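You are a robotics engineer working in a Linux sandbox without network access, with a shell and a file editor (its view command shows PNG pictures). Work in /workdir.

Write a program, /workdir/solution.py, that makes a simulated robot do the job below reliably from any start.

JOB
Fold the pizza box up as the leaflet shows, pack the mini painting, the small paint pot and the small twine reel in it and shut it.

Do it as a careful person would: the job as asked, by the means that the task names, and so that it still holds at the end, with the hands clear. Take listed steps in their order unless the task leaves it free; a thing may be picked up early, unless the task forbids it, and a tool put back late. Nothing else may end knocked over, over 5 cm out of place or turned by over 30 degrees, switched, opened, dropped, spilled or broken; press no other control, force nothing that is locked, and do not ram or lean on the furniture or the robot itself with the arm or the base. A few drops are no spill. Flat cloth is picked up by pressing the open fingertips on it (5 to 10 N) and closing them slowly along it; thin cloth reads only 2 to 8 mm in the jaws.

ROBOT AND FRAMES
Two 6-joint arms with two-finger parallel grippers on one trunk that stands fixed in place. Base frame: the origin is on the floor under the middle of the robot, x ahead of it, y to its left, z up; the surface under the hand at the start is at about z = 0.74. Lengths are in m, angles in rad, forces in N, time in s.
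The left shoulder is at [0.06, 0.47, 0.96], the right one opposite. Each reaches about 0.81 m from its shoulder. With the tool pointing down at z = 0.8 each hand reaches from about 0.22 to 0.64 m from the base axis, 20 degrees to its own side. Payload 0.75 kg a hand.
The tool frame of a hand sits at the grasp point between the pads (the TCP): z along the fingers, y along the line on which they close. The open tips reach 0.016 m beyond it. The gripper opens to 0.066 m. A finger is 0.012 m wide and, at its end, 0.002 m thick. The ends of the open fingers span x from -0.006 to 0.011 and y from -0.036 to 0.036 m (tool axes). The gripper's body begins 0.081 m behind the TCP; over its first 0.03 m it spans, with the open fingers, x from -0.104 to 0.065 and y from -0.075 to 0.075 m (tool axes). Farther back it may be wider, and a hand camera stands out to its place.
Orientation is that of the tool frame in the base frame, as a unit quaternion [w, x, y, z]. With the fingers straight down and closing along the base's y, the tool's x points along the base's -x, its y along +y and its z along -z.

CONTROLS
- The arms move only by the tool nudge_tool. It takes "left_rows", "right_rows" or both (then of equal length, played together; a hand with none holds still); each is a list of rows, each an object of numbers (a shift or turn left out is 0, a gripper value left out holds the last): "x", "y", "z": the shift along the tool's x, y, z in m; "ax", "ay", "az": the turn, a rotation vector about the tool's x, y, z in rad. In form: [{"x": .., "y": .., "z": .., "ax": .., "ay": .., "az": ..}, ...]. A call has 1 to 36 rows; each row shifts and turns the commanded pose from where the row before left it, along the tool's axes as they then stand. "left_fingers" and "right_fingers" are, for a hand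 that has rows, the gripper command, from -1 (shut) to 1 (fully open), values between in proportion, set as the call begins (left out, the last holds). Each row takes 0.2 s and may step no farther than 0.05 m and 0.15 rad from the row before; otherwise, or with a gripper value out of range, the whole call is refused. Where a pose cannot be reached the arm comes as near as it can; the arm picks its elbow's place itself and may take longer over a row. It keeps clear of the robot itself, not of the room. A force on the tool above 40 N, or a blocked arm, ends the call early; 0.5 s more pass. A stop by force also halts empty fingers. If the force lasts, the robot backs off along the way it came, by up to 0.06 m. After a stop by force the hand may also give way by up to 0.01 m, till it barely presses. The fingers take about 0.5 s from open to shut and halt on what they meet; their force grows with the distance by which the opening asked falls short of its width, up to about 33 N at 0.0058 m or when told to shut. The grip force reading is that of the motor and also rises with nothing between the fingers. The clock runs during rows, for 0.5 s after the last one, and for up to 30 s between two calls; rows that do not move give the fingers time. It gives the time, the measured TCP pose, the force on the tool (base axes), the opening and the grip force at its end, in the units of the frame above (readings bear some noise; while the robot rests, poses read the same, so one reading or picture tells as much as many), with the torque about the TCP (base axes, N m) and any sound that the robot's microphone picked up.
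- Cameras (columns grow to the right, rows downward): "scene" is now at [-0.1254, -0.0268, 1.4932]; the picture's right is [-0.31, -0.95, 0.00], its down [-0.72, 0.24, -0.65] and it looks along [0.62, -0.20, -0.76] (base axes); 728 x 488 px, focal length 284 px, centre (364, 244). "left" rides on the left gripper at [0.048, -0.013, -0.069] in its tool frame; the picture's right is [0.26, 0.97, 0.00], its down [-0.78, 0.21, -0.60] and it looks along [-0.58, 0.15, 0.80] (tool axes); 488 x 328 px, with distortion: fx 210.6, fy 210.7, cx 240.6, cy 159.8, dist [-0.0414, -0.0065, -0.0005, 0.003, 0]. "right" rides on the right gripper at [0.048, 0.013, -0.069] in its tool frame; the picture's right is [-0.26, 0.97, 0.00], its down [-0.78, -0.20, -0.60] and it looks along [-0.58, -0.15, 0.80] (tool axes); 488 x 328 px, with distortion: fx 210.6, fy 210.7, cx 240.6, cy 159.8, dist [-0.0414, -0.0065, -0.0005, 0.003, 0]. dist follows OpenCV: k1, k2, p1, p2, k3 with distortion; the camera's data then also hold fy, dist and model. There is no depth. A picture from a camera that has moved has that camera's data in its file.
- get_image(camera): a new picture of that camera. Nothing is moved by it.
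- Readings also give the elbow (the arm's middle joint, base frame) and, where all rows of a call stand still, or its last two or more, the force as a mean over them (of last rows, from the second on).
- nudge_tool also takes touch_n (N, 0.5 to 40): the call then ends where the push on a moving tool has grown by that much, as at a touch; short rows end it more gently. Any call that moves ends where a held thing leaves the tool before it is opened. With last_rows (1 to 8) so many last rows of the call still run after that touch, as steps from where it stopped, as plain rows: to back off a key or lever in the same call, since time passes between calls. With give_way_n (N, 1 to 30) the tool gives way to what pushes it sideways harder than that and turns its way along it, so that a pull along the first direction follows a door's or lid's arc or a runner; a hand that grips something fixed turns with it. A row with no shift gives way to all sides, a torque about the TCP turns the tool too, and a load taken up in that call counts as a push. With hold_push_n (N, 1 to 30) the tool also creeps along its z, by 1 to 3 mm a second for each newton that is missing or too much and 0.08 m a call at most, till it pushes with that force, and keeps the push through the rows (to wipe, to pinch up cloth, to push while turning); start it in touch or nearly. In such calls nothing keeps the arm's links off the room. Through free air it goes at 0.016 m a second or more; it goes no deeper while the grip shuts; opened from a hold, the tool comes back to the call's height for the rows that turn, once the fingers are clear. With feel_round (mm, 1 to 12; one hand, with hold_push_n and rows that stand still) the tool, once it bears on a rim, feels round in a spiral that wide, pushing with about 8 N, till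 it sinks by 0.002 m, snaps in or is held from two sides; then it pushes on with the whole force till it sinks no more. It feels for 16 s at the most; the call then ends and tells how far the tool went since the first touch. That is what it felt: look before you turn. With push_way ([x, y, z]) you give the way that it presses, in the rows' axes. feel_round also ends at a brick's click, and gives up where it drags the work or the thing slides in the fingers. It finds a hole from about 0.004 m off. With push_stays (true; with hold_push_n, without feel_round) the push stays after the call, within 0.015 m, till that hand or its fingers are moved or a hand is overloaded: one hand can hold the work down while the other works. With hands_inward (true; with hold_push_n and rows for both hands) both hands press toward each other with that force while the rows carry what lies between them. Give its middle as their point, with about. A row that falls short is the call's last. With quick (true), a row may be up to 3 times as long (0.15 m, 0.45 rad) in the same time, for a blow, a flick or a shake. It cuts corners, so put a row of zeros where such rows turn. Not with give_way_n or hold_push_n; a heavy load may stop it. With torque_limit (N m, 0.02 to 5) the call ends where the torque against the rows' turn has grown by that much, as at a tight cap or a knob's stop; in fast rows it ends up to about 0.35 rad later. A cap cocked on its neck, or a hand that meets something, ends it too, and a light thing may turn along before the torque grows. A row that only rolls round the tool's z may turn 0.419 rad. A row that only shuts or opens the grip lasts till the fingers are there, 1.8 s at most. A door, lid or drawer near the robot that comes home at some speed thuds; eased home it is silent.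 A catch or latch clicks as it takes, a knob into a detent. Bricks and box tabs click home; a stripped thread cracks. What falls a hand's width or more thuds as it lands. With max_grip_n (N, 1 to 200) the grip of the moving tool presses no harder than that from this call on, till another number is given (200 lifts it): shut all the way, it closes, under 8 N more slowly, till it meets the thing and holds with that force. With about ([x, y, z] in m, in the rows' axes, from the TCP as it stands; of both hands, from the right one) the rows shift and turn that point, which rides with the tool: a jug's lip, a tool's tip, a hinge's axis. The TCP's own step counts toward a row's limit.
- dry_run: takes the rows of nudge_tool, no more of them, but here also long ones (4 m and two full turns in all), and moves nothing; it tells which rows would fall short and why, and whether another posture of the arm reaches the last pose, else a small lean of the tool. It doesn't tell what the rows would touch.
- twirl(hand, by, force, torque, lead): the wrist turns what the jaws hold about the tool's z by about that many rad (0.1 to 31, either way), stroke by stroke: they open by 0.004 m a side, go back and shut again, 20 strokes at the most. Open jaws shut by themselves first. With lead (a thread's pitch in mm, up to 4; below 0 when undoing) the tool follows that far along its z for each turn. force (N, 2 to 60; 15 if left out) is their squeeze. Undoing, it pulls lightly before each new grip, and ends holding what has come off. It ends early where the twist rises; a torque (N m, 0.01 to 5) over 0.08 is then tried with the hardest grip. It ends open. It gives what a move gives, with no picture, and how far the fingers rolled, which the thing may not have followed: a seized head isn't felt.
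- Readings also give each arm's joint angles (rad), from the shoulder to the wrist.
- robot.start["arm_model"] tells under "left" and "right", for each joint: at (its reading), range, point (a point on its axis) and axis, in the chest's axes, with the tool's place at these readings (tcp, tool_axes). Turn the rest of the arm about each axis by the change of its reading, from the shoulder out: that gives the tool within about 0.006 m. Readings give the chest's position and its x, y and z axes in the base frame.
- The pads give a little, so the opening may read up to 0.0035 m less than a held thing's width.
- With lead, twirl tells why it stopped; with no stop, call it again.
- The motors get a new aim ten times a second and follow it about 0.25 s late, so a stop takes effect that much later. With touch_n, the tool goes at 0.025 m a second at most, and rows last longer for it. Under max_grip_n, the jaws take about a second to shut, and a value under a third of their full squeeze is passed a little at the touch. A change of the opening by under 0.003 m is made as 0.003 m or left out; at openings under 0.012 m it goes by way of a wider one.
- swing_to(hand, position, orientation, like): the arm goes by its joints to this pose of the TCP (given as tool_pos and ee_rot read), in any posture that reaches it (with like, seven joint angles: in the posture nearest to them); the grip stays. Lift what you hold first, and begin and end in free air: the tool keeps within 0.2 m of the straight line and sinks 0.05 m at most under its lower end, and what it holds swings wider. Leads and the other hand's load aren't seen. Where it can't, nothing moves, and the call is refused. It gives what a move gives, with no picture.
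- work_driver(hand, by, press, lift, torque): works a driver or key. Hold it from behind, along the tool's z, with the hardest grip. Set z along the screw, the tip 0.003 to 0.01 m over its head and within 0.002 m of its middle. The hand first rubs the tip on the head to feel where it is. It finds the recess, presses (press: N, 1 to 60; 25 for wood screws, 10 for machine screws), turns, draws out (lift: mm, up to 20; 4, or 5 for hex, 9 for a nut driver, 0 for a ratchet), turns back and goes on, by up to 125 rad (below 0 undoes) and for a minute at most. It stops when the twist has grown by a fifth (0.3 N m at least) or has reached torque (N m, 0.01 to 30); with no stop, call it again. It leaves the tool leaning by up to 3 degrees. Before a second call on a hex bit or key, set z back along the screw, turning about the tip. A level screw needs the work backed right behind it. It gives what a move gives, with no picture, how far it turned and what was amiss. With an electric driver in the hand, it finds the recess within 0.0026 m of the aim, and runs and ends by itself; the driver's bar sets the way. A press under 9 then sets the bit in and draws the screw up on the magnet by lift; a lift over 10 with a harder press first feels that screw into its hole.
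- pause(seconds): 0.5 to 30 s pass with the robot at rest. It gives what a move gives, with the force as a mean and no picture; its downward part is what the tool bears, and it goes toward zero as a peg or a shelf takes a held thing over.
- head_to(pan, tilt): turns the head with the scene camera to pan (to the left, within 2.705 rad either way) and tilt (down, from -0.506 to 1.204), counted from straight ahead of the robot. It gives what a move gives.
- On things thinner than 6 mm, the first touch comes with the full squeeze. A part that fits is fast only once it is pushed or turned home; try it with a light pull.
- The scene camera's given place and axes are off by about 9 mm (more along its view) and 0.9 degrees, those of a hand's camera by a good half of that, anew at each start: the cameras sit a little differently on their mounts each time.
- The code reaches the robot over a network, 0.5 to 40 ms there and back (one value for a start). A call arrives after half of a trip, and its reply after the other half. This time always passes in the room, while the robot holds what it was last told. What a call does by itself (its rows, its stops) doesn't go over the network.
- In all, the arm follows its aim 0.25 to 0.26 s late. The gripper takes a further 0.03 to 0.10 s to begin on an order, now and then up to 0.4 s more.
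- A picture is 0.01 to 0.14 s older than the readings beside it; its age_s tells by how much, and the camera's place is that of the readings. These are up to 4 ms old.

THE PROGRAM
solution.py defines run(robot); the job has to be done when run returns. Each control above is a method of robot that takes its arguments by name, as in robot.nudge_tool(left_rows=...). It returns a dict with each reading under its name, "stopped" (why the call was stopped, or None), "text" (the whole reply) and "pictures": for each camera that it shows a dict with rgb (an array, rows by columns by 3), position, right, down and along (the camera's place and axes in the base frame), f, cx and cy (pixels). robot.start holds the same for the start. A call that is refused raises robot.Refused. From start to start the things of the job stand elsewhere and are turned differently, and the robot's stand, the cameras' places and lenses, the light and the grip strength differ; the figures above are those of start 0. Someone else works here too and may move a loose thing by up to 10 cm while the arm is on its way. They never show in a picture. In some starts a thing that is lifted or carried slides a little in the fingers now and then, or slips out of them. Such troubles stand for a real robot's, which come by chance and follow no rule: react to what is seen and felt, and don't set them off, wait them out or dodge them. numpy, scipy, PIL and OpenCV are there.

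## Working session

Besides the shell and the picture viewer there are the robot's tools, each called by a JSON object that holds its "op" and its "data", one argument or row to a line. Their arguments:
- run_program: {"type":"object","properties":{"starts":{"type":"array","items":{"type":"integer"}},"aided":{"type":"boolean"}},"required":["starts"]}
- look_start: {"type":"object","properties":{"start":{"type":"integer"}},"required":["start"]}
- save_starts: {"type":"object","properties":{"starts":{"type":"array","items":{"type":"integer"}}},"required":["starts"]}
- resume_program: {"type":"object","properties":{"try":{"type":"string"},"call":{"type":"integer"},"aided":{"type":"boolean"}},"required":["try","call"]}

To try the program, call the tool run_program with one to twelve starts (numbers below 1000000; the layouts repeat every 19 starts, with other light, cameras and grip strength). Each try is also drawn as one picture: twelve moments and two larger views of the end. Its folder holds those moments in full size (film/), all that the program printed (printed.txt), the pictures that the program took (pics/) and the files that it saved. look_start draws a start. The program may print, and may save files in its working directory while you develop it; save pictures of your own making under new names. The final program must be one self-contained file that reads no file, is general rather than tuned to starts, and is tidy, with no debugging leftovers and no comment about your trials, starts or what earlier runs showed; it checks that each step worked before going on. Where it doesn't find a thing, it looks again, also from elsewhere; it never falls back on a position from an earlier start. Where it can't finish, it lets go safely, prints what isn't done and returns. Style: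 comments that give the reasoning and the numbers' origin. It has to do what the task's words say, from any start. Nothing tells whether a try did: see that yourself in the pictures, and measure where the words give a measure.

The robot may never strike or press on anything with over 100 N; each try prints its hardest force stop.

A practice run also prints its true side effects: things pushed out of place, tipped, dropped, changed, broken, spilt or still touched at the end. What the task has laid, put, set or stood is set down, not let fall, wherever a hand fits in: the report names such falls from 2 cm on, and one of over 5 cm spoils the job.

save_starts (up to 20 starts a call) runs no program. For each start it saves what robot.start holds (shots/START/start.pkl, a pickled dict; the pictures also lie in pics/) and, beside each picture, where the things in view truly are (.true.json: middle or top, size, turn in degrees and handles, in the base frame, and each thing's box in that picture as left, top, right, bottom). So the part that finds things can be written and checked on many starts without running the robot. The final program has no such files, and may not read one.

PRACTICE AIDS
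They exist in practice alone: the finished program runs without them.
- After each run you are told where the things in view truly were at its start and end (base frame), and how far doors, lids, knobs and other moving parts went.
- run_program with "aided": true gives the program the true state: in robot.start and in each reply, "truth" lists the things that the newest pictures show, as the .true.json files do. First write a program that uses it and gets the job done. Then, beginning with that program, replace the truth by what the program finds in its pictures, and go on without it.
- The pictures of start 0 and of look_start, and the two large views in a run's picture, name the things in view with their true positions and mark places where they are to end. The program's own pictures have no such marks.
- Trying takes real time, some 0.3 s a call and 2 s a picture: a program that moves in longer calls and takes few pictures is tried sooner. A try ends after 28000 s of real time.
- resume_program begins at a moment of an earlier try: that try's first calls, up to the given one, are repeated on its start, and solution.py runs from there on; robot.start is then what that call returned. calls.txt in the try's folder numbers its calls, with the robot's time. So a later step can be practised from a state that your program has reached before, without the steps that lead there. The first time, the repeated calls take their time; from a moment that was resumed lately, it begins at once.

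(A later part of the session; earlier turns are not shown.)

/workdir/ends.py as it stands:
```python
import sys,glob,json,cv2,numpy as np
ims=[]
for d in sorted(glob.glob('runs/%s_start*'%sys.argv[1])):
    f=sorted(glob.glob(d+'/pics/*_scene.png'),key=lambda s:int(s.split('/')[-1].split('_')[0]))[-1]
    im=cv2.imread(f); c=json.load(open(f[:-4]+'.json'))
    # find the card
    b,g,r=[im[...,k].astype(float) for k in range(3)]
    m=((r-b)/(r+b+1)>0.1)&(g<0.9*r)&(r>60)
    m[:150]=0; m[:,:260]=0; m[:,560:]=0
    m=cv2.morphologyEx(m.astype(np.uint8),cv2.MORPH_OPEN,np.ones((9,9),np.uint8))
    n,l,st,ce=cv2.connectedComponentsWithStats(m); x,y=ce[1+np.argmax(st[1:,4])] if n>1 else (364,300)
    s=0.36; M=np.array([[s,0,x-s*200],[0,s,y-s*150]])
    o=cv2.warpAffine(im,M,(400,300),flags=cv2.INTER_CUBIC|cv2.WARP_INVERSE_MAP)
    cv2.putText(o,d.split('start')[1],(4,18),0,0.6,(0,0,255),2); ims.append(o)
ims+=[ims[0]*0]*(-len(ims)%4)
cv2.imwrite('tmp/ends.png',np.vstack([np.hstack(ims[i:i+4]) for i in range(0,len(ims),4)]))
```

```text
Done after 526 s: the far front ear
Done after 591 s: the near front ear
Done after 652 s: the front wall
Done after 719 s: the inner wall
Done after 832 s: the far wing
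Done after 982 s: the near wing
Done after 1062 s: the flap
Done after 1124 s: the back wall
Done after 1236 s: the packing
Done after 1305 s: shutting the lid
The box is folded, packed and shut.

start 1526: the program ran to its end; ended at 1257 s after 892 calls; force stops 3, the hardest at 40 N; side effects: none; picture: runs/173_start1526/film.png
truly, at the start (base frame, m): pizza box middle [0.381, -0.15, 0.741], turned 161.0 degrees; mini painting middle [0.47, 0.118, 0.752], turned 88.0 degrees; pizza box inside top [0.38, -0.152, 0.743], turned 161.0 degrees; small paint pot middle [0.56, 0.116, 0.754], turned 88.0 degrees; small twine reel middle [0.638, 0.114, 0.754], turned 88.0 degrees; pizza box right side middle [0.271, -0.112, 0.741], turned to 0.0 degrees (shut 90.0, open 0.0); pizza box front wall middle [0.42, -0.036, 0.741], turned to -0.0 degrees (shut 90.0, open 0.0); pizza box right front ear middle [0.311, 0.003, 0.741], turned to -0.0 degrees (shut 90.0, open 0.0); pizza box back wall middle [0.341, -0.264, 0.741], turned to -0.0 degrees (shut 90.0, open 0.0); pizza box right back ear middle [0.232, -0.226, 0.741], turned to 0.0 degrees (shut 90.0, open 0.0); pizza box wall top middle [0.429, -0.01, 0.741], turned to -0.0 degrees (shut 90.0, open 0.0); pizza box left side middle [0.49, -0.188, 0.741], turned to 0.0 degrees (shut 90.0, open 0.0); pizza box inner wall middle [0.438, 0.016, 0.741], turned to 0.0 degrees (shut 90.0, open 0.0); pizza box left front ear middle [0.53, -0.072, 0.741], turned to -0.0 degrees (shut 90.0, open 0.0); pizza box left back ear middle [0.451, -0.301, 0.741], turned to 0.0 degrees (shut 90.0, open 0.0); pizza box lid middle [0.304, -0.373, 0.741], turned to 0.0 degrees (shut 90.0, open 0.0)
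truly, at the end (base frame, m): pizza box middle [0.352, -0.041, 0.741], turned 173.0 degrees; mini painting middle [0.317, -0.068, 0.751], turned -8.0 degrees; pizza box inside top [0.352, -0.043, 0.743], turned 173.0 degrees; small paint pot middle [0.388, -0.067, 0.753], turned 111.0 degrees; small twine reel middle [0.369, 0.006, 0.753], turned 141.0 degrees; yellow t-shirt middle [0.515, 0.405, 0.762], its own corners (two of the hem, then the upper outer ends) [[0.566, 0.428, 0.743], [0.511, 0.399, 0.742], [0.483, 0.467, 0.741], [0.559, 0.29, 0.741]], the middle of its top edge [0.47, 0.37, 0.742], 22% lying open
truly, parts that move: pizza box right side turns from 90 (shut) to 0 (open) degrees: 0 at the start, 0 to 146.2 on the way, 89.6 at the end; pizza box front wall turns from 90 (shut) to 0 (open) degrees: -0 at the start, -0.5 to 90.7 on the way, 89.5 at the end; pizza box right front ear turns from 90 (shut) to 0 (open) degrees: -0 at the start, -27.5 to 165.1 on the way, 89.6 at the end; pizza box back wall turns from 90 (shut) to 0 (open) degrees: -0 at the start, -0.4 to 90.7 on the way, 87.5 at the end; pizza box right back ear turns from 90 (shut) to 0 (open) degrees: 0 at the start, -27.5 to 172 on the way, 89.7 at the end; pizza box wall top turns from 90 (shut) to 0 (open) degrees: -0 at the start, -0.2 to 96.9 on the way, 80.1 at the end; pizza box left side turns from 90 (shut) to 0 (open) degrees: 0 at the start, 0 to 149.8 on the way, 89.6 at the end; pizza box inner wall turns from 90 (shut) to 0 (open) degrees: 0 at the start, 0 to 108.6 on the way, 98.9 at the end
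Done after 95 s: finding the blank
Done after 192 s: the far side wall
Done after 391 s: the near side wall
Done after 452 s: the near back ear
Done after 488 s: the far back ear
Done after 526 s: the far front ear
Done after 586 s: the near front ear
Done after 615 s: the front wall
Done after 681 s: the inner wall
Done after 796 s: the far wing
Done after 916 s: the near wing
Done after 1001 s: the flap
Done after 1083 s: the back wall
Done after 1193 s: the packing
Done after 1257 s: shutting the lid
The box is folded, packed and shut.

start 1527: the program ran to its end; ended at 1318 s after 948 calls; force stops 7, the hardest at 40 N; side effects: none; picture: runs/173_start1527/film.png
truly, at the start (base frame, m): pizza box middle [0.327, -0.166, 0.741], turned 173.0 degrees; mini painting middle [0.442, 0.168, 0.752], turned -75.0 degrees; pizza box inside top [0.327, -0.167, 0.743], turned 173.0 degrees; small paint pot middle [0.355, 0.145, 0.754], turned -75.0 degrees; small twine reel middle [0.28, 0.125, 0.754], turned -75.0 degrees; kit tray middle [0.365, 0.148, 0.745], turned -75.0 degrees; pizza box front wall middle [0.342, -0.046, 0.741], turned to -0.0 degrees (shut 90.0, open 0.0); pizza box inner wall middle [0.349, 0.008, 0.741], turned to 0.0 degrees (shut 90.0, open 0.0); pizza box right side middle [0.212, -0.151, 0.741], turned to 0.0 degrees (shut 90.0, open 0.0); pizza box wall top middle [0.346, -0.019, 0.741], turned to -0.0 degrees (shut 90.0, open 0.0); pizza box left side middle [0.442, -0.18, 0.741], turned to 0.0 degrees (shut 90.0, open 0.0); pizza box right front ear middle [0.228, -0.03, 0.741], turned to -0.0 degrees (shut 90.0, open 0.0); pizza box back wall middle [0.312, -0.285, 0.741], turned to -0.0 degrees (shut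 90.0, open 0.0); pizza box left front ear middle [0.457, -0.059, 0.741], turned to -0.0 degrees (shut 90.0, open 0.0); pizza box right back ear middle [0.197, -0.27, 0.741], turned to 0.0 degrees (shut 90.0, open 0.0); pizza box left back ear middle [0.427, -0.299, 0.741], turned to 0.0 degrees (shut 90.0, open 0.0)
truly, at the end (base frame, m): pizza box middle [0.317, -0.167, 0.741], turned 169.0 degrees; mini painting middle [0.278, -0.199, 0.751], turned 170.0 degrees; pizza box inside top [0.317, -0.169, 0.743], turned 169.0 degrees; small paint pot middle [0.347, -0.199, 0.753], turned 21.0 degrees; small twine reel middle [0.332, -0.12, 0.753], turned -39.0 degrees; yellow t-shirt middle [0.515, 0.405, 0.762], its own corners (two of the hem, then the upper outer ends) [[0.566, 0.428, 0.743], [0.511, 0.399, 0.742], [0.483, 0.467, 0.741], [0.559, 0.29, 0.741]], the middle of its top edge [0.47, 0.37, 0.742], 22% lying open; pizza box back wall middle [0.299, -0.263, 0.766], turned to 87.5 degrees (shut 90.0, open 0.0); pizza box left back ear middle [0.364, -0.271, 0.766], turned to 89.7 degrees (shut 90.0, open 0.0); pizza box right back ear middle [0.237, -0.247, 0.766], turned to 89.6 degrees (shut 90.0, open 0.0); pizza box lid middle [0.316, -0.174, 0.786], turned to 94.5 degrees (shut 90.0, open 0.0)
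truly, parts that move: pizza box front wall turns from 90 (shut) to 0 (open) degrees: -0 at the start, -0.8 to 90.7 on the way, 89.5 at the end; pizza box inner wall turns from 90 (shut) to 0 (open) degrees: 0 at the start, 0 to 109.6 on the way, 97.8 at the end; pizza box right side turns from 90 (shut) to 0 (open) degrees: 0 at the start, 0 to 145.4 on the way, 89.6 at the end; pizza box wall top turns from 90 (shut) to 0 (open) degrees: -0 at the start, -0.2 to 97.7 on the way, 81.3 at the end; pizza box left side turns from 90 (shut) to 0 (open) degrees: 0 at the start, 0 to 150.7 on the way, 89.6 at the end; pizza box right front ear turns from 90 (shut) to 0 (open) degrees: -0 at the start, -25.6 to 167.2 on the way, 89.6 at the end; pizza box back wall turns from 90 (shut) to 0 (open) degrees: -0 at the start, -0.6 to 90.5 on the way, 87.5 at the end; pizza box left front ear turns from 90 (shut) to 0 (open) degrees: -0 at the start, -37.4 to 164.7 on the way, 89.6 at the end
Done after 88 s: finding the blank
Done after 184 s: the far side wall
Done after 361 s: the near side wall
Done after 420 s: the near back ear
Done after 454 s: the far back ear
Done after 514 s: the far front ear
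Done after 572 s: the near front ear
Done after 600 s: the front wall
Done after 666 s: the inner wall
Done after 806 s: the far wing
Done after 958 s: the near wing
Done after 1026 s: the flap
Done after 1119 s: the back wall
Done after 1230 s: the packing
Done after 1318 s: shutting the lid
The box is folded, packed and shut.

start 1528: the program ran to its end; ended at 1234 s after 880 calls; force stops 4, the hardest at 40 N; side effects: none; picture: runs/173_start1528/film.png
truly, at the start (base frame, m): pizza box middle [0.309, -0.058, 0.741], turned 166.0 degrees; mini painting middle [0.554, 0.288, 0.752], turned -93.0 degrees; pizza box inside top [0.309, -0.059, 0.743], turned 166.0 degrees; small paint pot middle [0.464, 0.293, 0.754], turned -93.0 degrees; small twine reel middle [0.386, 0.297, 0.754], turned -93.0 degrees; pizza box front wall middle [0.339, 0.059, 0.741], turned to -0.0 degrees (shut 90.0, open 0.0); pizza box right side middle [0.197, -0.029, 0.741], turned to 0.0 degrees (shut 90.0, open 0.0); kit tray middle [0.474, 0.292, 0.745], turned -93.0 degrees; pizza box wall top middle [0.346, 0.086, 0.741], turned to -0.0 degrees (shut 90.0, open 0.0); pizza box right front ear middle [0.228, 0.09, 0.741], turned to -0.0 degrees (shut 90.0, open 0.0); pizza box inner wall middle [0.353, 0.112, 0.741], turned to 0.0 degrees (shut 90.0, open 0.0); pizza box left side middle [0.421, -0.087, 0.741], turned to 0.0 degrees (shut 90.0, open 0.0); pizza box back wall middle [0.279, -0.175, 0.741], turned to -0.0 degrees (shut 90.0, open 0.0); pizza box left front ear middle [0.451, 0.032, 0.741], turned to -0.0 degrees (shut 90.0, open 0.0); pizza box right back ear middle [0.167, -0.145, 0.741], turned to 0.0 degrees (shut 90.0, open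 0.0); yellow t-shirt middle [0.515, 0.505, 0.762], its own corners (two of the hem, then the upper outer ends) [[0.565, 0.529, 0.743], [0.511, 0.5, 0.742], [0.482, 0.567, 0.741], [0.559, 0.39, 0.741]], the middle of its top edge [0.469, 0.47, 0.742], 22% lying open
truly, at the end (base frame, m): pizza box middle [0.338, -0.048, 0.741], turned 171.0 degrees; mini painting middle [0.302, -0.076, 0.751], turned 171.0 degrees; pizza box inside top [0.338, -0.049, 0.743], turned 171.0 degrees; small paint pot middle [0.37, -0.081, 0.753], turned 17.0 degrees; small twine reel middle [0.351, -0.008, 0.753], turned 17.0 degrees; yellow t-shirt middle [0.515, 0.505, 0.762], its own corners (two of the hem, then the upper outer ends) [[0.565, 0.529, 0.743], [0.511, 0.5, 0.742], [0.482, 0.567, 0.741], [0.559, 0.39, 0.741]], the middle of its top edge [0.469, 0.47, 0.742], 22% lying open; kit tray middle [0.474, 0.292, 0.745], turned -93.0 degrees
truly, parts that move: pizza box front wall turns from 90 (shut) to 0 (open) degrees: -0 at the start, -0.5 to 90.9 on the way, 89.4 at the end; pizza box right side turns from 90 (shut) to 0 (open) degrees: 0 at the start, 0 to 148.1 on the way, 89.6 at the end; pizza box wall top turns from 90 (shut) to 0 (open) degrees: -0 at the start, -0.2 to 97.4 on the way, 82.6 at the end; pizza box right front ear turns from 90 (shut) to 0 (open) degrees: -0 at the start, -32.7 to 166.6 on the way, 89.6 at the end; pizza box inner wall turns from 90 (shut) to 0 (open) degrees: 0 at the start, -0.1 to 109.1 on the way, 96.5 at the end; pizza box left side turns from 90 (shut) to 0 (open) degrees: 0 at the start, 0 to 148.2 on the way, 89.5 at the end; pizza box back wall turns from 90 (shut) to 0 (open) degrees: -0 at the start, -0.5 to 90.7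 on the way, 88.5 at the end; pizza box left front ear turns from 90 (shut) to 0 (open) degrees: -0 at the start, -27.4 to 164.9 on the way, 89.6 at the end
Done after 84 s: finding the blank
Done after 199 s: the far side wall
Done after 348 s: the near side wall
Done after 391 s: the near back ear
Done after 430 s: the far back ear
Done after 492 s: the far front ear
Done after 550 s: the near front ear
Done after 600 s: the front wall
Done after 667 s: the inner wall
Done after 784 s: the far wing
Done after 901 s: the near wing
Done after 967 s: the flap
Done after 1059 s: the back wall
Done after 1172 s: the packing
Done after 1234 s: shutting the lid
The box is folded, packed and shut.

start 1529: the program ran to its end; ended at 1294 s after 911 calls; force stops 3, the hardest at 40 N; side effects: none; picture: runs/173_start1529/film.png
truly, at the start (base frame, m): pizza box middle [0.257, -0.065, 0.741], turned -174.0 degrees; mini painting middle [0.389, 0.245, 0.752], turned 104.0 degrees; pizza box inside top [0.257, -0.066, 0.743], turned -174.0 degrees; small paint pot middle [0.477, 0.266, 0.754], turned 104.0 degrees; small twine reel middle [0.552, 0.285, 0.754], turned 104.0 degrees; pizza box front wall middle [0.244, 0.056, 0.741], turned to -0.0 degrees (shut 90.0, open 0.0); pizza box left side middle [0.372, -0.052, 0.741], turned to 0.0 degrees (shut 90.0, open 0.0); pizza box wall top middle [0.241, 0.083, 0.741], turned to -0.0 degrees (shut 90.0, open 0.0); kit tray middle [0.467, 0.264, 0.745], turned 104.0 degrees; pizza box left front ear middle [0.358, 0.07, 0.741], turned to -0.0 degrees (shut 90.0, open 0.0); pizza box inner wall middle [0.238, 0.109, 0.741], turned to 0.0 degrees (shut 90.0, open 0.0); pizza box right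 side middle [0.142, -0.077, 0.741], turned to 0.0 degrees (shut 90.0, open 0.0); pizza box back wall middle [0.27, -0.185, 0.741], turned to -0.0 degrees (shut 90.0, open 0.0); pizza box left back ear middle [0.385, -0.171, 0.741], turned to 0.0 degrees (shut 90.0, open 0.0); yellow t-shirt middle [0.465, 0.505, 0.762], its own corners (two of the hem, then the upper outer ends) [[0.516, 0.528, 0.743], [0.461, 0.499, 0.742], [0.433, 0.567, 0.741], [0.509, 0.39, 0.741]], the middle of its top edge [0.42, 0.47, 0.742], 22% lying open; pizza box right back ear middle [0.156, -0.197, 0.741], turned to 0.0 degrees (shut 90.0, open 0.0)
truly, at the end (base frame, m): pizza box middle [0.32, -0.087, 0.741], turned 175.0 degrees; mini painting middle [0.287, -0.116, 0.751], turned 174.0 degrees; pizza box inside top [0.32, -0.088, 0.743], turned 175.0 degrees; small paint pot middle [0.357, -0.118, 0.753], turned 39.0 degrees; small twine reel middle [0.334, -0.049, 0.753], turned 54.0 degrees; yellow t-shirt middle [0.465, 0.505, 0.762], its own corners (two of the hem, then the upper outer ends) [[0.516, 0.528, 0.743], [0.461, 0.499, 0.742], [0.433, 0.567, 0.741], [0.509, 0.39, 0.741]], the middle of its top edge [0.42, 0.47, 0.742], 22% lying open; kit tray middle [0.467, 0.264, 0.745], turned 104.0 degrees
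truly, parts that move: pizza box front wall turns from 90 (shut) to 0 (open) degrees: -0 at the start, -1.2 to 91.2 on the way, 89.5 at the end; pizza box left side turns from 90 (shut) to 0 (open) degrees: 0 at the start, 0 to 149.7 on the way, 89.6 at the end; pizza box wall top turns from 90 (shut) to 0 (open) degrees: -0 at the start, -0.2 to 96.7 on the way, 81.3 at the end; pizza box left front ear turns from 90 (shut) to 0 (open) degrees: -0 at the start, -32.8 to 169.8 on the way, 89.6 at the end; pizza box inner wall turns from 90 (shut) to 0 (open) degrees: 0 at the start, 0 to 109.8 on the way, 97.7 at the end; pizza box right side turns from 90 (shut) to 0 (open) degrees: 0 at the start, 0 to 157 on the way, 89.6 at the end; pizza box back wall turns from 90 (shut) to 0 (open) degrees: -0 at the start, -0.4 to 90.7 on the way, 87.5 at the end; pizza box left back ear turns from 90 (shut) to 0 (open) degrees: 0 at the start, -33.2 to 172 on the way, 89.7 at the end
Done after 94 s: finding the blank
Done after 203 s: the far side wall
Done after 353 s: the near side wall
Done after 426 s: the near back ear
Done after 491 s: the far back ear
Done after 550 s: the far front ear
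Done after 607 s: the near front ear
Done after 655 s: the front wall
Done after 721 s: the inner wall
Done after 840 s: the far wing
Done after 958 s: the near wing
Done after 1006 s: the flap
Done after 1100 s: the back wall
Done after 1208 s: the packing
Done after 1294 s: shutting the lid
The box is folded, packed and shut.

start 1530: the program ran to its end; ended at 1279 s after 935 calls; force stops 7, the hardest at 44 N; side effects: none; picture: runs/173_start1530/film.png
truly, at the start (base frame, m): pizza box middle [0.386, -0.138, 0.741], turned 179.0 degrees; mini painting middle [0.401, 0.235, 0.752], turned 72.0 degrees; pizza box inside top [0.386, -0.139, 0.743], turned 179.0 degrees; small paint pot middle [0.487, 0.207, 0.754], turned 72.0 degrees; small twine reel middle [0.561, 0.183, 0.754], turned 72.0 degrees; pizza box right side middle [0.27, -0.135, 0.741], turned to 0.0 degrees (shut 90.0, open 0.0); pizza box front wall middle [0.388, -0.017, 0.741], turned to -0.0 degrees (shut 90.0, open 0.0); pizza box right front ear middle [0.272, -0.013, 0.741], turned to -0.0 degrees (shut 90.0, open 0.0); pizza box wall top middle [0.388, 0.01, 0.741], turned to -0.0 degrees (shut 90.0, open 0.0); pizza box back wall middle [0.383, -0.258, 0.741], turned to -0.0 degrees (shut 90.0, open 0.0); pizza box right back ear middle [0.268, -0.256, 0.741], turned to 0.0 degrees (shut 90.0, open 0.0); kit tray middle [0.477, 0.21, 0.745], turned 72.0 degrees; pizza box inner wall middle [0.389, 0.037, 0.741], turned to 0.0 degrees (shut 90.0, open 0.0); pizza box left side middle [0.501, -0.14, 0.741], turned to 0.0 degrees (shut 90.0, open 0.0); pizza box left front ear middle [0.503, -0.017, 0.741], turned to -0.0 degrees (shut 90.0, open 0.0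); pizza box left back ear middle [0.499, -0.26, 0.741], turned to 0.0 degrees (shut 90.0, open 0.0)
truly, at the end (base frame, m): pizza box middle [0.329, -0.042, 0.741], turned 170.0 degrees; mini painting middle [0.292, -0.073, 0.751], turned -11.0 degrees; pizza box inside top [0.329, -0.044, 0.743], turned 170.0 degrees; small paint pot middle [0.364, -0.076, 0.753], turned 2.0 degrees; small twine reel middle [0.346, 0.006, 0.753], turned 17.0 degrees; yellow t-shirt middle [0.565, 0.455, 0.762], its own corners (two of the hem, then the upper outer ends) [[0.616, 0.478, 0.743], [0.561, 0.449, 0.742], [0.533, 0.517, 0.741], [0.609, 0.34, 0.741]], the middle of its top edge [0.52, 0.42, 0.742], 22% lying open
truly, parts that move: pizza box right side turns from 90 (shut) to 0 (open) degrees: 0 at the start, 0 to 145.4 on the way, 89.5 at the end; pizza box front wall turns from 90 (shut) to 0 (open) degrees: -0 at the start, -0.6 to 90.7 on the way, 89.5 at the end; pizza box right front ear turns from 90 (shut) to 0 (open) degrees: -0 at the start, -24.7 to 165.9 on the way, 89.6 at the end; pizza box wall top turns from 90 (shut) to 0 (open) degrees: -0 at the start, -0.2 to 96.9 on the way, 81.8 at the end; pizza box back wall turns from 90 (shut) to 0 (open) degrees: -0 at the start, -0.5 to 90.7 on the way, 88.3 at the end; pizza box right back ear turns from 90 (shut) to 0 (open) degrees: 0 at the start, -24.7 to 172 on the way, 90.8 at the end; pizza box inner wall turns from 90 (shut) to 0 (open) degrees: 0 at the start, 0 to 110 on the way, 97.2 at the end; pizza box left side turns from 90 (shut) to 0 (open) degrees: 0 at the start, 0 to 151.6 on the way, 89.5 at the end
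Done after 89 s: finding the blank
Done after 206 s: the far side wall
Done after 401 s: the near side wall
Done after 461 s: the near back ear
Done after 496 s: the far back ear
Done after 556 s: the far front ear
Done after 615 s: the near front ear
Done after 643 s: the front wall
Done after 711 s: the inner wall
Done after 824 s: the far wing
Done after 947 s: the near wing
Done after 1019 s: the flap
Done after 1112 s: the back wall
Done after 1216 s: the packing
Done after 1279 s: shutting the lid
The box is folded, packed and shut.

start 1531: the program ran to its end; ended at 1495 s after 1078 calls; force stops 10, the hardest at 46 N; side effects: kit tray was pushed out of place; picture: runs/173_start1531/film.png
truly, at the start (base frame, m): pizza box middle [0.383, -0.256, 0.741], turned -153.0 degrees; mini painting middle [0.508, 0.11, 0.752], turned -86.0 degrees; pizza box inside top [0.384, -0.258, 0.743], turned -153.0 degrees; small paint pot middle [0.418, 0.103, 0.754], turned -86.0 degrees; small twine reel middle [0.34, 0.097, 0.754], turned -86.0 degrees; pizza box front wall middle [0.329, -0.148, 0.741], turned to -0.0 degrees (shut 90.0, open 0.0); pizza box right side middle [0.28, -0.308, 0.741], turned to 0.0 degrees (shut 90.0, open 0.0); pizza box wall top middle [0.317, -0.124, 0.741], turned to -0.0 degrees (shut 90.0, open 0.0); pizza box right front ear middle [0.225, -0.199, 0.741], turned to -0.0 degrees (shut 90.0, open 0.0); pizza box inner wall middle [0.305, -0.1, 0.741], turned to 0.0 degrees (shut 90.0, open 0.0); pizza box left side middle [0.487, -0.205, 0.741], turned to 0.0 degrees (shut 90.0, open 0.0); pizza box left front ear middle [0.432, -0.095, 0.741], turned to -0.0 degrees (shut 90.0, open 0.0); pizza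 box back wall middle [0.437, -0.364, 0.741], turned to -0.0 degrees (shut 90.0, open 0.0); pizza box right back ear middle [0.334, -0.416, 0.741], turned to 0.0 degrees (shut 90.0, open 0.0); kit tray middle [0.428, 0.104, 0.745], turned -86.0 degrees; pizza box left back ear middle [0.54, -0.312, 0.741], turned to 0.0 degrees (shut 90.0, open 0.0)
truly, at the end (base frame, m): pizza box middle [0.297, -0.078, 0.741], turned -167.0 degrees; mini painting middle [0.275, -0.121, 0.751], turned -168.0 degrees; pizza box inside top [0.297, -0.08, 0.743], turned -167.0 degrees; small paint pot middle [0.336, -0.098, 0.753], turned -86.0 degrees; small twine reel middle [0.296, -0.036, 0.753], turned -130.0 degrees; yellow t-shirt middle [0.565, 0.406, 0.762], its own corners (two of the hem, then the upper outer ends) [[0.615, 0.429, 0.743], [0.561, 0.4, 0.742], [0.532, 0.467, 0.741], [0.609, 0.29, 0.741]], the middle of its top edge [0.519, 0.37, 0.742], 22% lying open
truly, parts that move: pizza box front wall turns from 90 (shut) to 0 (open) degrees: -0 at the start, -0.4 to 90.7 on the way, 89.5 at the end; pizza box right side turns from 90 (shut) to 0 (open) degrees: 0 at the start, 0 to 146.7 on the way, 89.6 at the end; pizza box wall top turns from 90 (shut) to 0 (open) degrees: -0 at the start, -0.2 to 96.9 on the way, 81.5 at the end; pizza box right front ear turns from 90 (shut) to 0 (open) degrees: -0 at the start, -31.6 to 164.7 on the way, 89.6 at the end; pizza box inner wall turns from 90 (shut) to 0 (open) degrees: 0 at the start, -0.1 to 109.3 on the way, 97.8 at the end; pizza box left side turns from 90 (shut) to 0 (open) degrees: 0 at the start, 0 to 154.4 on the way, 90.1 at the end; pizza box left front ear turns from 90 (shut) to 0 (open) degrees: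 -0 at the start, -51.5 to 169.5 on the way, 89.6 at the end; pizza box back wall turns from 90 (shut) to 0 (open) degrees: -0 at the start, -0.3 to 90.5 on the way, 87.5 at the end
Done after 73 s: finding the blank
Done after 228 s: the far side wall
Done after 401 s: the near side wall
Done after 460 s: the near back ear
Done after 495 s: the far back ear
Done after 555 s: the far front ear
Done after 611 s: the near front ear
Done after 662 s: the front wall
Done after 730 s: the inner wall
Done after 940 s: the far wing
Done after 1086 s: the near wing
Done after 1147 s: the flap
Done after 1260 s: the back wall
Done after 1401 s: the packing
Done after 1495 s: shutting the lid
The box is folded, packed and shut.

start 1532: the program ran to its end; ended at 1453 s after 1043 calls; force stops 6, the hardest at 44 N; side effects: none; picture: runs/173_start1532/film.png
truly, at the start (base frame, m): pizza box middle [0.368, -0.109, 0.741], turned 165.0 degrees; mini painting middle [0.455, 0.194, 0.752], turned -92.0 degrees; pizza box inside top [0.367, -0.11, 0.743], turned 165.0 degrees; small paint pot middle [0.365, 0.197, 0.754], turned -92.0 degrees; small twine reel middle [0.287, 0.199, 0.754], turned -92.0 degrees; pizza box right side middle [0.256, -0.079, 0.741], turned to 0.0 degrees (shut 90.0, open 0.0); kit tray middle [0.375, 0.196, 0.745], turned -92.0 degrees; pizza box front wall middle [0.399, 0.008, 0.741], turned to -0.0 degrees (shut 90.0, open 0.0); pizza box back wall middle [0.337, -0.226, 0.741], turned to -0.0 degrees (shut 90.0, open 0.0); pizza box right front ear middle [0.287, 0.039, 0.741], turned to -0.0 degrees (shut 90.0, open 0.0); pizza box wall top middle [0.406, 0.035, 0.741], turned to -0.0 degrees (shut 90.0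, open 0.0); pizza box left side middle [0.48, -0.138, 0.741], turned to 0.0 degrees (shut 90.0, open 0.0); pizza box right back ear middle [0.226, -0.196, 0.741], turned to 0.0 degrees (shut 90.0, open 0.0); pizza box inner wall middle [0.412, 0.061, 0.741], turned to 0.0 degrees (shut 90.0, open 0.0); pizza box left front ear middle [0.511, -0.02, 0.741], turned to -0.0 degrees (shut 90.0, open 0.0); pizza box left back ear middle [0.449, -0.254, 0.741], turned to 0.0 degrees (shut 90.0, open 0.0)
truly, at the end (base frame, m): pizza box middle [0.352, -0.116, 0.741], turned 175.0 degrees; mini painting middle [0.316, -0.145, 0.751], turned 175.0 degrees; pizza box inside top [0.351, -0.118, 0.743], turned 175.0 degrees; small paint pot middle [0.386, -0.141, 0.753], turned 25.0 degrees; small twine reel middle [0.36, -0.068, 0.753], turned 100.0 degrees; yellow t-shirt middle [0.515, 0.455, 0.762], its own corners (two of the hem, then the upper outer ends) [[0.565, 0.479, 0.743], [0.511, 0.45, 0.742], [0.482, 0.517, 0.741], [0.559, 0.34, 0.741]], the middle of its top edge [0.469, 0.42, 0.742], 22% lying open; kit tray middle [0.375, 0.196, 0.745], turned -92.0 degrees; pizza box back wall middle [0.343, -0.214, 0.766], turned to 87.5 degrees (shut 90.0, open 0.0); pizza box right back ear middle [0.279, -0.204, 0.766], turned to 89.6 degrees (shut 90.0, open 0.0); pizza box left back ear middle [0.408, -0.215, 0.766], turned to 89.6 degrees (shut 90.0, open 0.0)
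truly, parts that move: pizza box right side turns from 90 (shut) to 0 (open) degrees: 0 at the start, 0 to 147 on the way, 89.6 at the end; pizza box front wall turns from 90 (shut) to 0 (open) degrees: -0 at the start, -0.3 to 90.6 on the way, 89.5 at the end; pizza box back wall turns from 90 (shut) to 0 (open) degrees: -0 at the start, -0.7 to 90.6 on the way, 87.5 at the end; pizza box right front ear turns from 90 (shut) to 0 (open) degrees: -0 at the start, -28.1 to 165.1 on the way, 89.6 at the end; pizza box wall top turns from 90 (shut) to 0 (open) degrees: -0 at the start, -0.2 to 97.2 on the way, 81.1 at the end; pizza box left side turns from 90 (shut) to 0 (open) degrees: 0 at the start, 0 to 149.2 on the way, 89.6 at the end; pizza box right back ear turns from 90 (shut) to 0 (open) degrees: 0 at the start, -28.1 to 172 on the way, 89.6 at the end; pizza box inner wall turns from 90 (shut) to 0 (open) degrees: 0 at the start, -0.1 to 110.2 on the way, 97.9 at the end
Done after 89 s: finding the blank
Done after 204 s: the far side wall
Done after 420 s: the near side wall
Done after 476 s: the near back ear
Done after 512 s: the far back ear
Done after 571 s: the far front ear
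Done after 634 s: the near front ear
Done after 694 s: the front wall
Done after 759 s: the inner wall
Done after 920 s: the far wing
Done after 1074 s: the near wing
Done after 1162 s: the flap
Done after 1253 s: the back wall
Done after 1367 s: the packing
Done after 1454 s: shutting the lid
The box is folded, packed and shut.

start 1538: the program ran to its end; ended at 1266 s after 884 calls; force stops 4, the hardest at 43 N; side effects: none; picture: runs/173_start1538/film.png
truly, at the start (base frame, m): pizza box middle [0.5, -0.242, 0.741], turned 178.0 degrees; mini painting middle [0.53, 0.095, 0.752], turned -110.0 degrees; pizza box inside top [0.5, -0.244, 0.743], turned 178.0 degrees; small paint pot middle [0.445, 0.125, 0.754], turned -110.0 degrees; small twine reel middle [0.372, 0.152, 0.754], turned -110.0 degrees; kit tray middle [0.454, 0.122, 0.745], turned -110.0 degrees; pizza box right front ear middle [0.39, -0.115, 0.741], turned to -0.0 degrees (shut 90.0, open 0.0); pizza box right side middle [0.384, -0.237, 0.741], turned to 0.0 degrees (shut 90.0, open 0.0); pizza box inner wall middle [0.507, -0.067, 0.741], turned to 0.0 degrees (shut 90.0, open 0.0); pizza box wall top middle [0.506, -0.094, 0.741], turned to -0.0 degrees (shut 90.0, open 0.0); pizza box front wall middle [0.505, -0.121, 0.741], turned to -0.0 degrees (shut 90.0, open 0.0); pizza box right back ear middle [0.38, -0.357, 0.741], turned to 0.0 degrees (shut 90.0, open 0.0); pizza box back wall middle [0.495, -0.363, 0.741], turned to -0.0 degrees (shut 90.0, open 0.0); pizza box left front ear middle [0.62, -0.124, 0.741], turned to -0.0 degrees (shut 90.0, open 0.0); yellow t-shirt middle [0.615, 0.355, 0.762], its own corners (two of the hem, then the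 upper outer ends) [[0.666, 0.378, 0.743], [0.611, 0.349, 0.742], [0.583, 0.417, 0.741], [0.659, 0.24, 0.741]], the middle of its top edge [0.57, 0.32, 0.742], 22% lying open; pizza box left side middle [0.615, -0.247, 0.741], turned to 0.0 degrees (shut 90.0, open 0.0)
truly, at the end (base frame, m): pizza box middle [0.346, -0.144, 0.741], turned -179.0 degrees; mini painting middle [0.316, -0.175, 0.751], turned -180.0 degrees; pizza box inside top [0.346, -0.145, 0.743], turned -179.0 degrees; small paint pot middle [0.38, -0.168, 0.753], turned -4.0 degrees; small twine reel middle [0.352, -0.099, 0.753], turned 146.0 degrees; pizza box right back ear middle [0.283, -0.238, 0.766], turned to 89.7 degrees (shut 90.0, open 0.0); pizza box back wall middle [0.348, -0.241, 0.766], turned to 87.5 degrees (shut 90.0, open 0.0); pizza box left back ear middle [0.412, -0.236, 0.766], turned to 89.6 degrees (shut 90.0, open 0.0)
truly, parts that move: pizza box right front ear turns from 90 (shut) to 0 (open) degrees: -0 at the start, -28.6 to 167.5 on the way, 89.6 at the end; pizza box right side turns from 90 (shut) to 0 (open) degrees: 0 at the start, 0 to 149.5 on the way, 89.6 at the end; pizza box inner wall turns from 90 (shut) to 0 (open) degrees: 0 at the start, 0 to 107.4 on the way, 97.1 at the end; pizza box wall top turns from 90 (shut) to 0 (open) degrees: -0 at the start, -0.2 to 97 on the way, 82 at the end; pizza box front wall turns from 90 (shut) to 0 (open) degrees: -0 at the start, -0 to 91.8 on the way, 89.5 at the end; pizza box right back ear turns from 90 (shut) to 0 (open) degrees: 0 at the start, -28.7 to 172 on the way, 89.7 at the end; pizza box back wall turns from 90 (shut) to 0 (open) degrees: -0 at the start, -0.4 to 90.6 on the way, 87.5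 at the end; pizza box left front ear turns from 90 (shut) to 0 (open) degrees: -0 at the start, -27.8 to 166.1 on the way, 89.6 at the end
Done after 72 s: finding the blank
Done after 200 s: the far side wall
Done after 333 s: the near side wall
Done after 394 s: the near back ear
Done after 459 s: the far back ear
Done after 521 s: the far front ear
Done after 579 s: the near front ear
Done after 607 s: the front wall
Done after 676 s: the inner wall
Done after 795 s: the far wing
Done after 910 s: the near wing
Done after 971 s: the flap
Done after 1063 s: the back wall
Done after 1176 s: the packing
Done after 1266 s: shutting the lid
The box is folded, packed and shut.

start 1557: the program ran to its end; ended at 1332 s after 966 calls; force stops 5, the hardest at 40 N; side effects: none; picture: runs/173_start1557/film.png
truly, at the start (base frame, m): pizza box middle [0.5, -0.242, 0.741], turned 178.0 degrees; mini painting middle [0.53, 0.095, 0.752], turned -110.0 degrees; pizza box inside top [0.5, -0.244, 0.743], turned 178.0 degrees; small paint pot middle [0.445, 0.125, 0.754], turned -110.0 degrees; small twine reel middle [0.372, 0.152, 0.754], turned -110.0 degrees; pizza box right side middle [0.384, -0.237, 0.741], turned to 0.0 degrees (shut 90.0, open 0.0); pizza box back wall middle [0.495, -0.363, 0.741], turned to -0.0 degrees (shut 90.0, open 0.0); pizza box right back ear middle [0.38, -0.357, 0.741], turned to 0.0 degrees (shut 90.0, open 0.0); pizza box front wall middle [0.505, -0.121, 0.741], turned to -0.0 degrees (shut 90.0, open 0.0); pizza box right front ear middle [0.39, -0.115, 0.741], turned to -0.0 degrees (shut 90.0, open 0.0); pizza box left side middle [0.615, -0.247, 0.741], turned to 0.0 degrees (shut 90.0, open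 0.0); pizza box wall top middle [0.506, -0.094, 0.741], turned to -0.0 degrees (shut 90.0, open 0.0); pizza box inner wall middle [0.507, -0.067, 0.741], turned to 0.0 degrees (shut 90.0, open 0.0); pizza box left back ear middle [0.61, -0.367, 0.741], turned to 0.0 degrees (shut 90.0, open 0.0); pizza box left front ear middle [0.62, -0.124, 0.741], turned to -0.0 degrees (shut 90.0, open 0.0); kit tray middle [0.454, 0.122, 0.745], turned -110.0 degrees
truly, at the end (base frame, m): pizza box middle [0.329, -0.033, 0.741], turned -172.0 degrees; mini painting middle [0.302, -0.073, 0.751], turned -173.0 degrees; pizza box inside top [0.329, -0.035, 0.743], turned -172.0 degrees; small paint pot middle [0.368, -0.054, 0.753], turned 4.0 degrees; small twine reel middle [0.331, 0.01, 0.753], turned 110.0 degrees
truly, parts that move: pizza box right side turns from 90 (shut) to 0 (open) degrees: 0 at the start, 0 to 144.6 on the way, 89.5 at the end; pizza box back wall turns from 90 (shut) to 0 (open) degrees: -0 at the start, -0.4 to 90.5 on the way, 88.3 at the end; pizza box right back ear turns from 90 (shut) to 0 (open) degrees: 0 at the start, -23.4 to 172 on the way, 90.5 at the end; pizza box front wall turns from 90 (shut) to 0 (open) degrees: -0 at the start, -0 to 92.4 on the way, 89.5 at the end; pizza box right front ear turns from 90 (shut) to 0 (open) degrees: -0 at the start, -23.5 to 165.6 on the way, 89.6 at the end; pizza box left side turns from 90 (shut) to 0 (open) degrees: 0 at the start, 0 to 148 on the way, 89.5 at the end; pizza box wall top turns from 90 (shut) to 0 (open) degrees: -0 at the start, -0.2 to 96.6 on the way, 81.9 at the end; pizza box inner wall turns from 90 (shut) to 0 (open) degrees: 0 at the start, -0.1 to 109.3 on the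 way, 97.2 at the end
Done after 75 s: finding the blank
Done after 206 s: the far side wall
Done after 354 s: the near side wall
Done after 412 s: the near back ear
Done after 477 s: the far back ear
Done after 535 s: the far front ear
Done after 591 s: the near front ear
Done after 618 s: the front wall
Done after 686 s: the inner wall
Done after 799 s: the far wing
Done after 930 s: the near wing
Done after 1012 s: the flap
Done after 1094 s: the back wall
Done after 1236 s: the packing
Done after 1332 s: shutting the lid
The box is folded, packed and shut.
```

```bash
cd /workdir && python3 ends.py 173
```

```text
(no output)
```

View /workdir/tmp/ends.png

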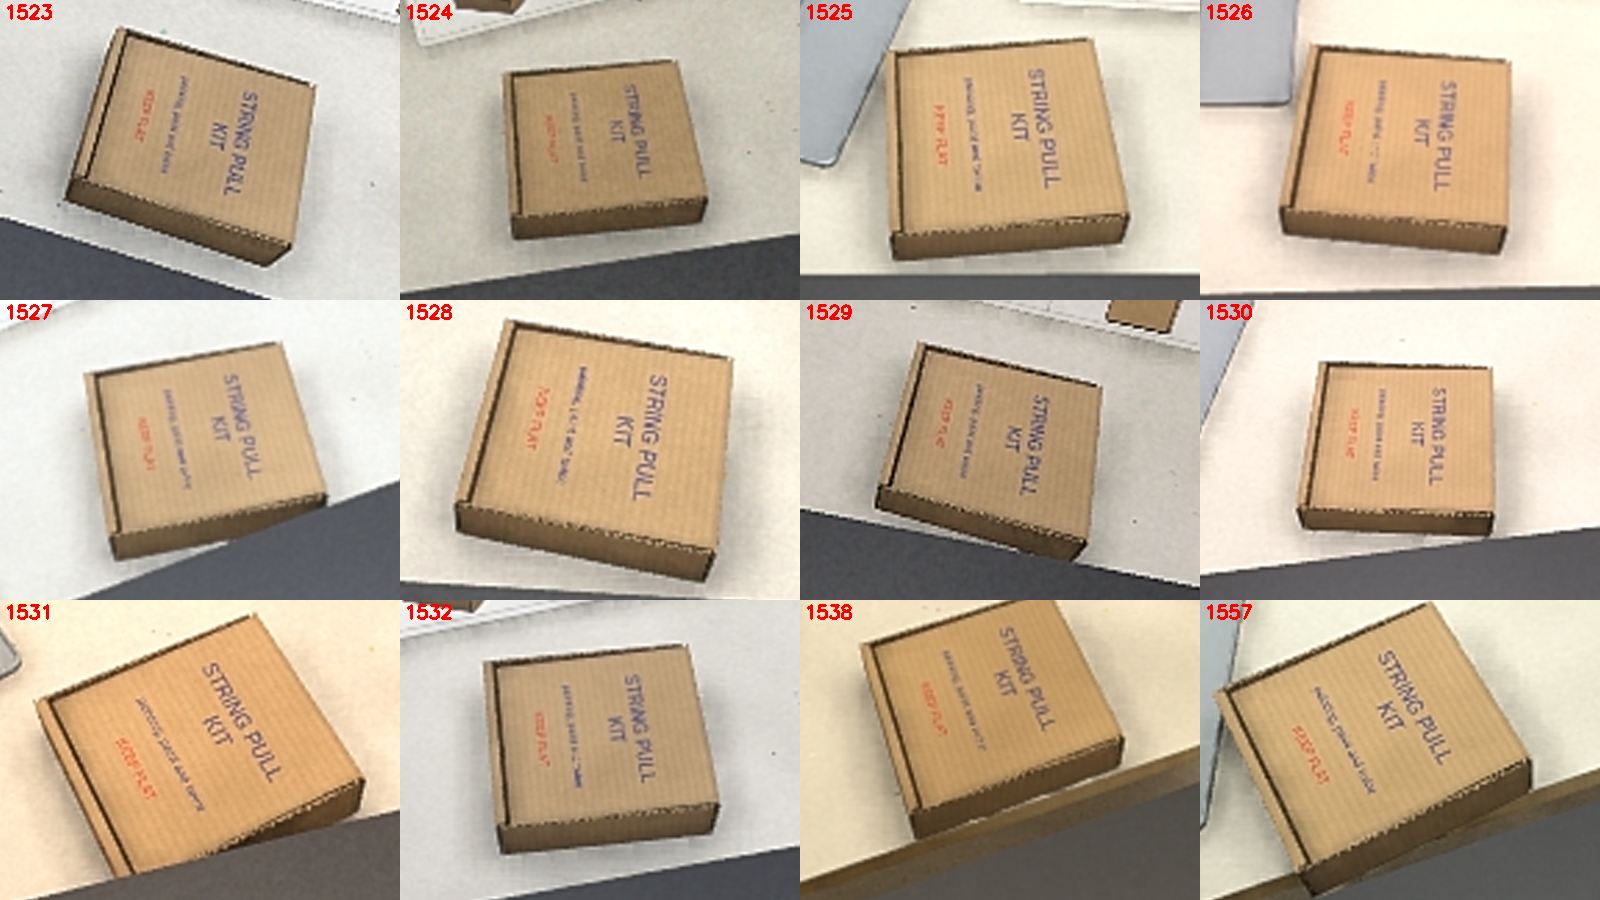

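```bash
cd /workdir && cat > tmp/z.py <<'E'
import cv2,glob,numpy as np,sys
F=sorted(glob.glob('runs/173_start1531/pics/*_scene.png'),key=lambda s:int(s.split('/')[-1].split('_')[0]))
print(len(F))
rows=[]
for f in F:
    im=cv2.imread(f).astype(float); b,g,r=[im[...,k] for k in range(3)]
    t=(r-b)/(r+b+1); t-=np.median(t[200:300,330:480][(im.mean(-1)>180)[200:300,330:480]]) if (im.mean(-1)>180)[200:300,330:480].any() else 0
    m=((t<-0.035)&(im.mean(-1)>110)&(im.mean(-1)<200)).astype(np.uint8); m[:150]=0; m[:,:100]=0;m[:,400:]=0;m[380:]=0
    m=cv2.morphologyEx(m,cv2.MORPH_OPEN,np.ones((2,2),np.uint8)); y,x=np.nonzero(m)
    if len(x)>300: rows.append('%s:%d,%d/%d'%(f.split('/')[-1].split('_')[0],np.median(x),np.median(y),len(x)))
print(' '.join(rows))
E
python3 tmp/z.py
```

```text
124
000:243,254/5940 003:245,244/4049 045:245,244/4208 046:245,244/4191 048:246,244/4292 057:247,245/4363 060:249,243/4529 079:251,241/4712 098:254,240/4923 102:247,245/4316 111:249,246/4512 114:254,243/4965 141:255,242/5227 145:251,245/4656 153:245,214/3654 156:248,211/4020 180:246,214/3749 184:247,213/3904 192:245,208/3458 195:248,212/3698 213:252,215/3972 232:254,216/4129 249:250,204/2312 273:250,204/2233 294:249,204/2176 315:249,204/2111 336:249,204/2066 340:249,204/2058 348:240,209/2276 351:237,213/1708 356:238,213/1740 374:237,213/1704 378:238,213/1717 383:237,214/1711 401:237,214/1671 407:239,209/2261 415:241,217/4136 417:239,216/1481 422:238,215/1473 439:238,216/1416 445:241,218/4084 453:239,209/2254 455:236,213/1713 460:236,214/1672 477:234,215/1578 483:239,209/2267 491:239,209/2286 494:239,209/2210 498:236,225/899 510:241,217/1666 516:239,210/2271 524:239,214/4076 527:236,215/3646 531:213,293/7528 565:242,216/4373 573:239,210/2325 576:241,219/4212 594:241,219/4175 613:241,219/4138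 628:241,219/4195 649:241,219/4194 653:239,209/2392 661:239,209/2348 664:241,218/4148 679:241,219/4119 702:244,216/3521 725:239,209/2448 729:239,209/2283 737:231,208/2310 740:231,208/2220 757:231,208/2242 761:231,208/2212 774:231,208/2217 791:231,208/2195 811:230,207/2133 831:230,207/2093 851:230,207/2066 855:231,208/2313 863:231,208/2324 866:230,206/2000 883:230,206/2001 900:230,206/1973 904:231,208/2306 912:231,208/2324 915:229,207/1698 920:229,207/1710 933:228,206/1601 938:231,208/2309 946:230,208/2307 948:232,211/1692 953:232,211/1722 964:231,210/1610 969:230,208/2208 970:230,208/2214 971:230,208/2215 972:230,208/2212 973:230,208/2219 975:231,208/2304 983:231,208/2346 986:230,208/2241 987:230,208/2253 988:230,208/2248 989:230,208/2237 1000:220,186/1587 1009:228,203/2921 1010:228,203/2915 1011:228,203/2908 1012:228,203/2916 1023:223,191/2119 1032:228,203/3187 1033:228,202/3220 1034:228,203/3202 1035:228,203/3197 1048:228,225/1262 1057:231,207/3632 1058:231,207/3626 1059:231,207/3620 1060:231,207/3644 1062:230,205/3607 1070:230,205/3618 1072:229,204/3538 1078:230,205/3481 1088:230,197/2672 1110:230,205/3320
```

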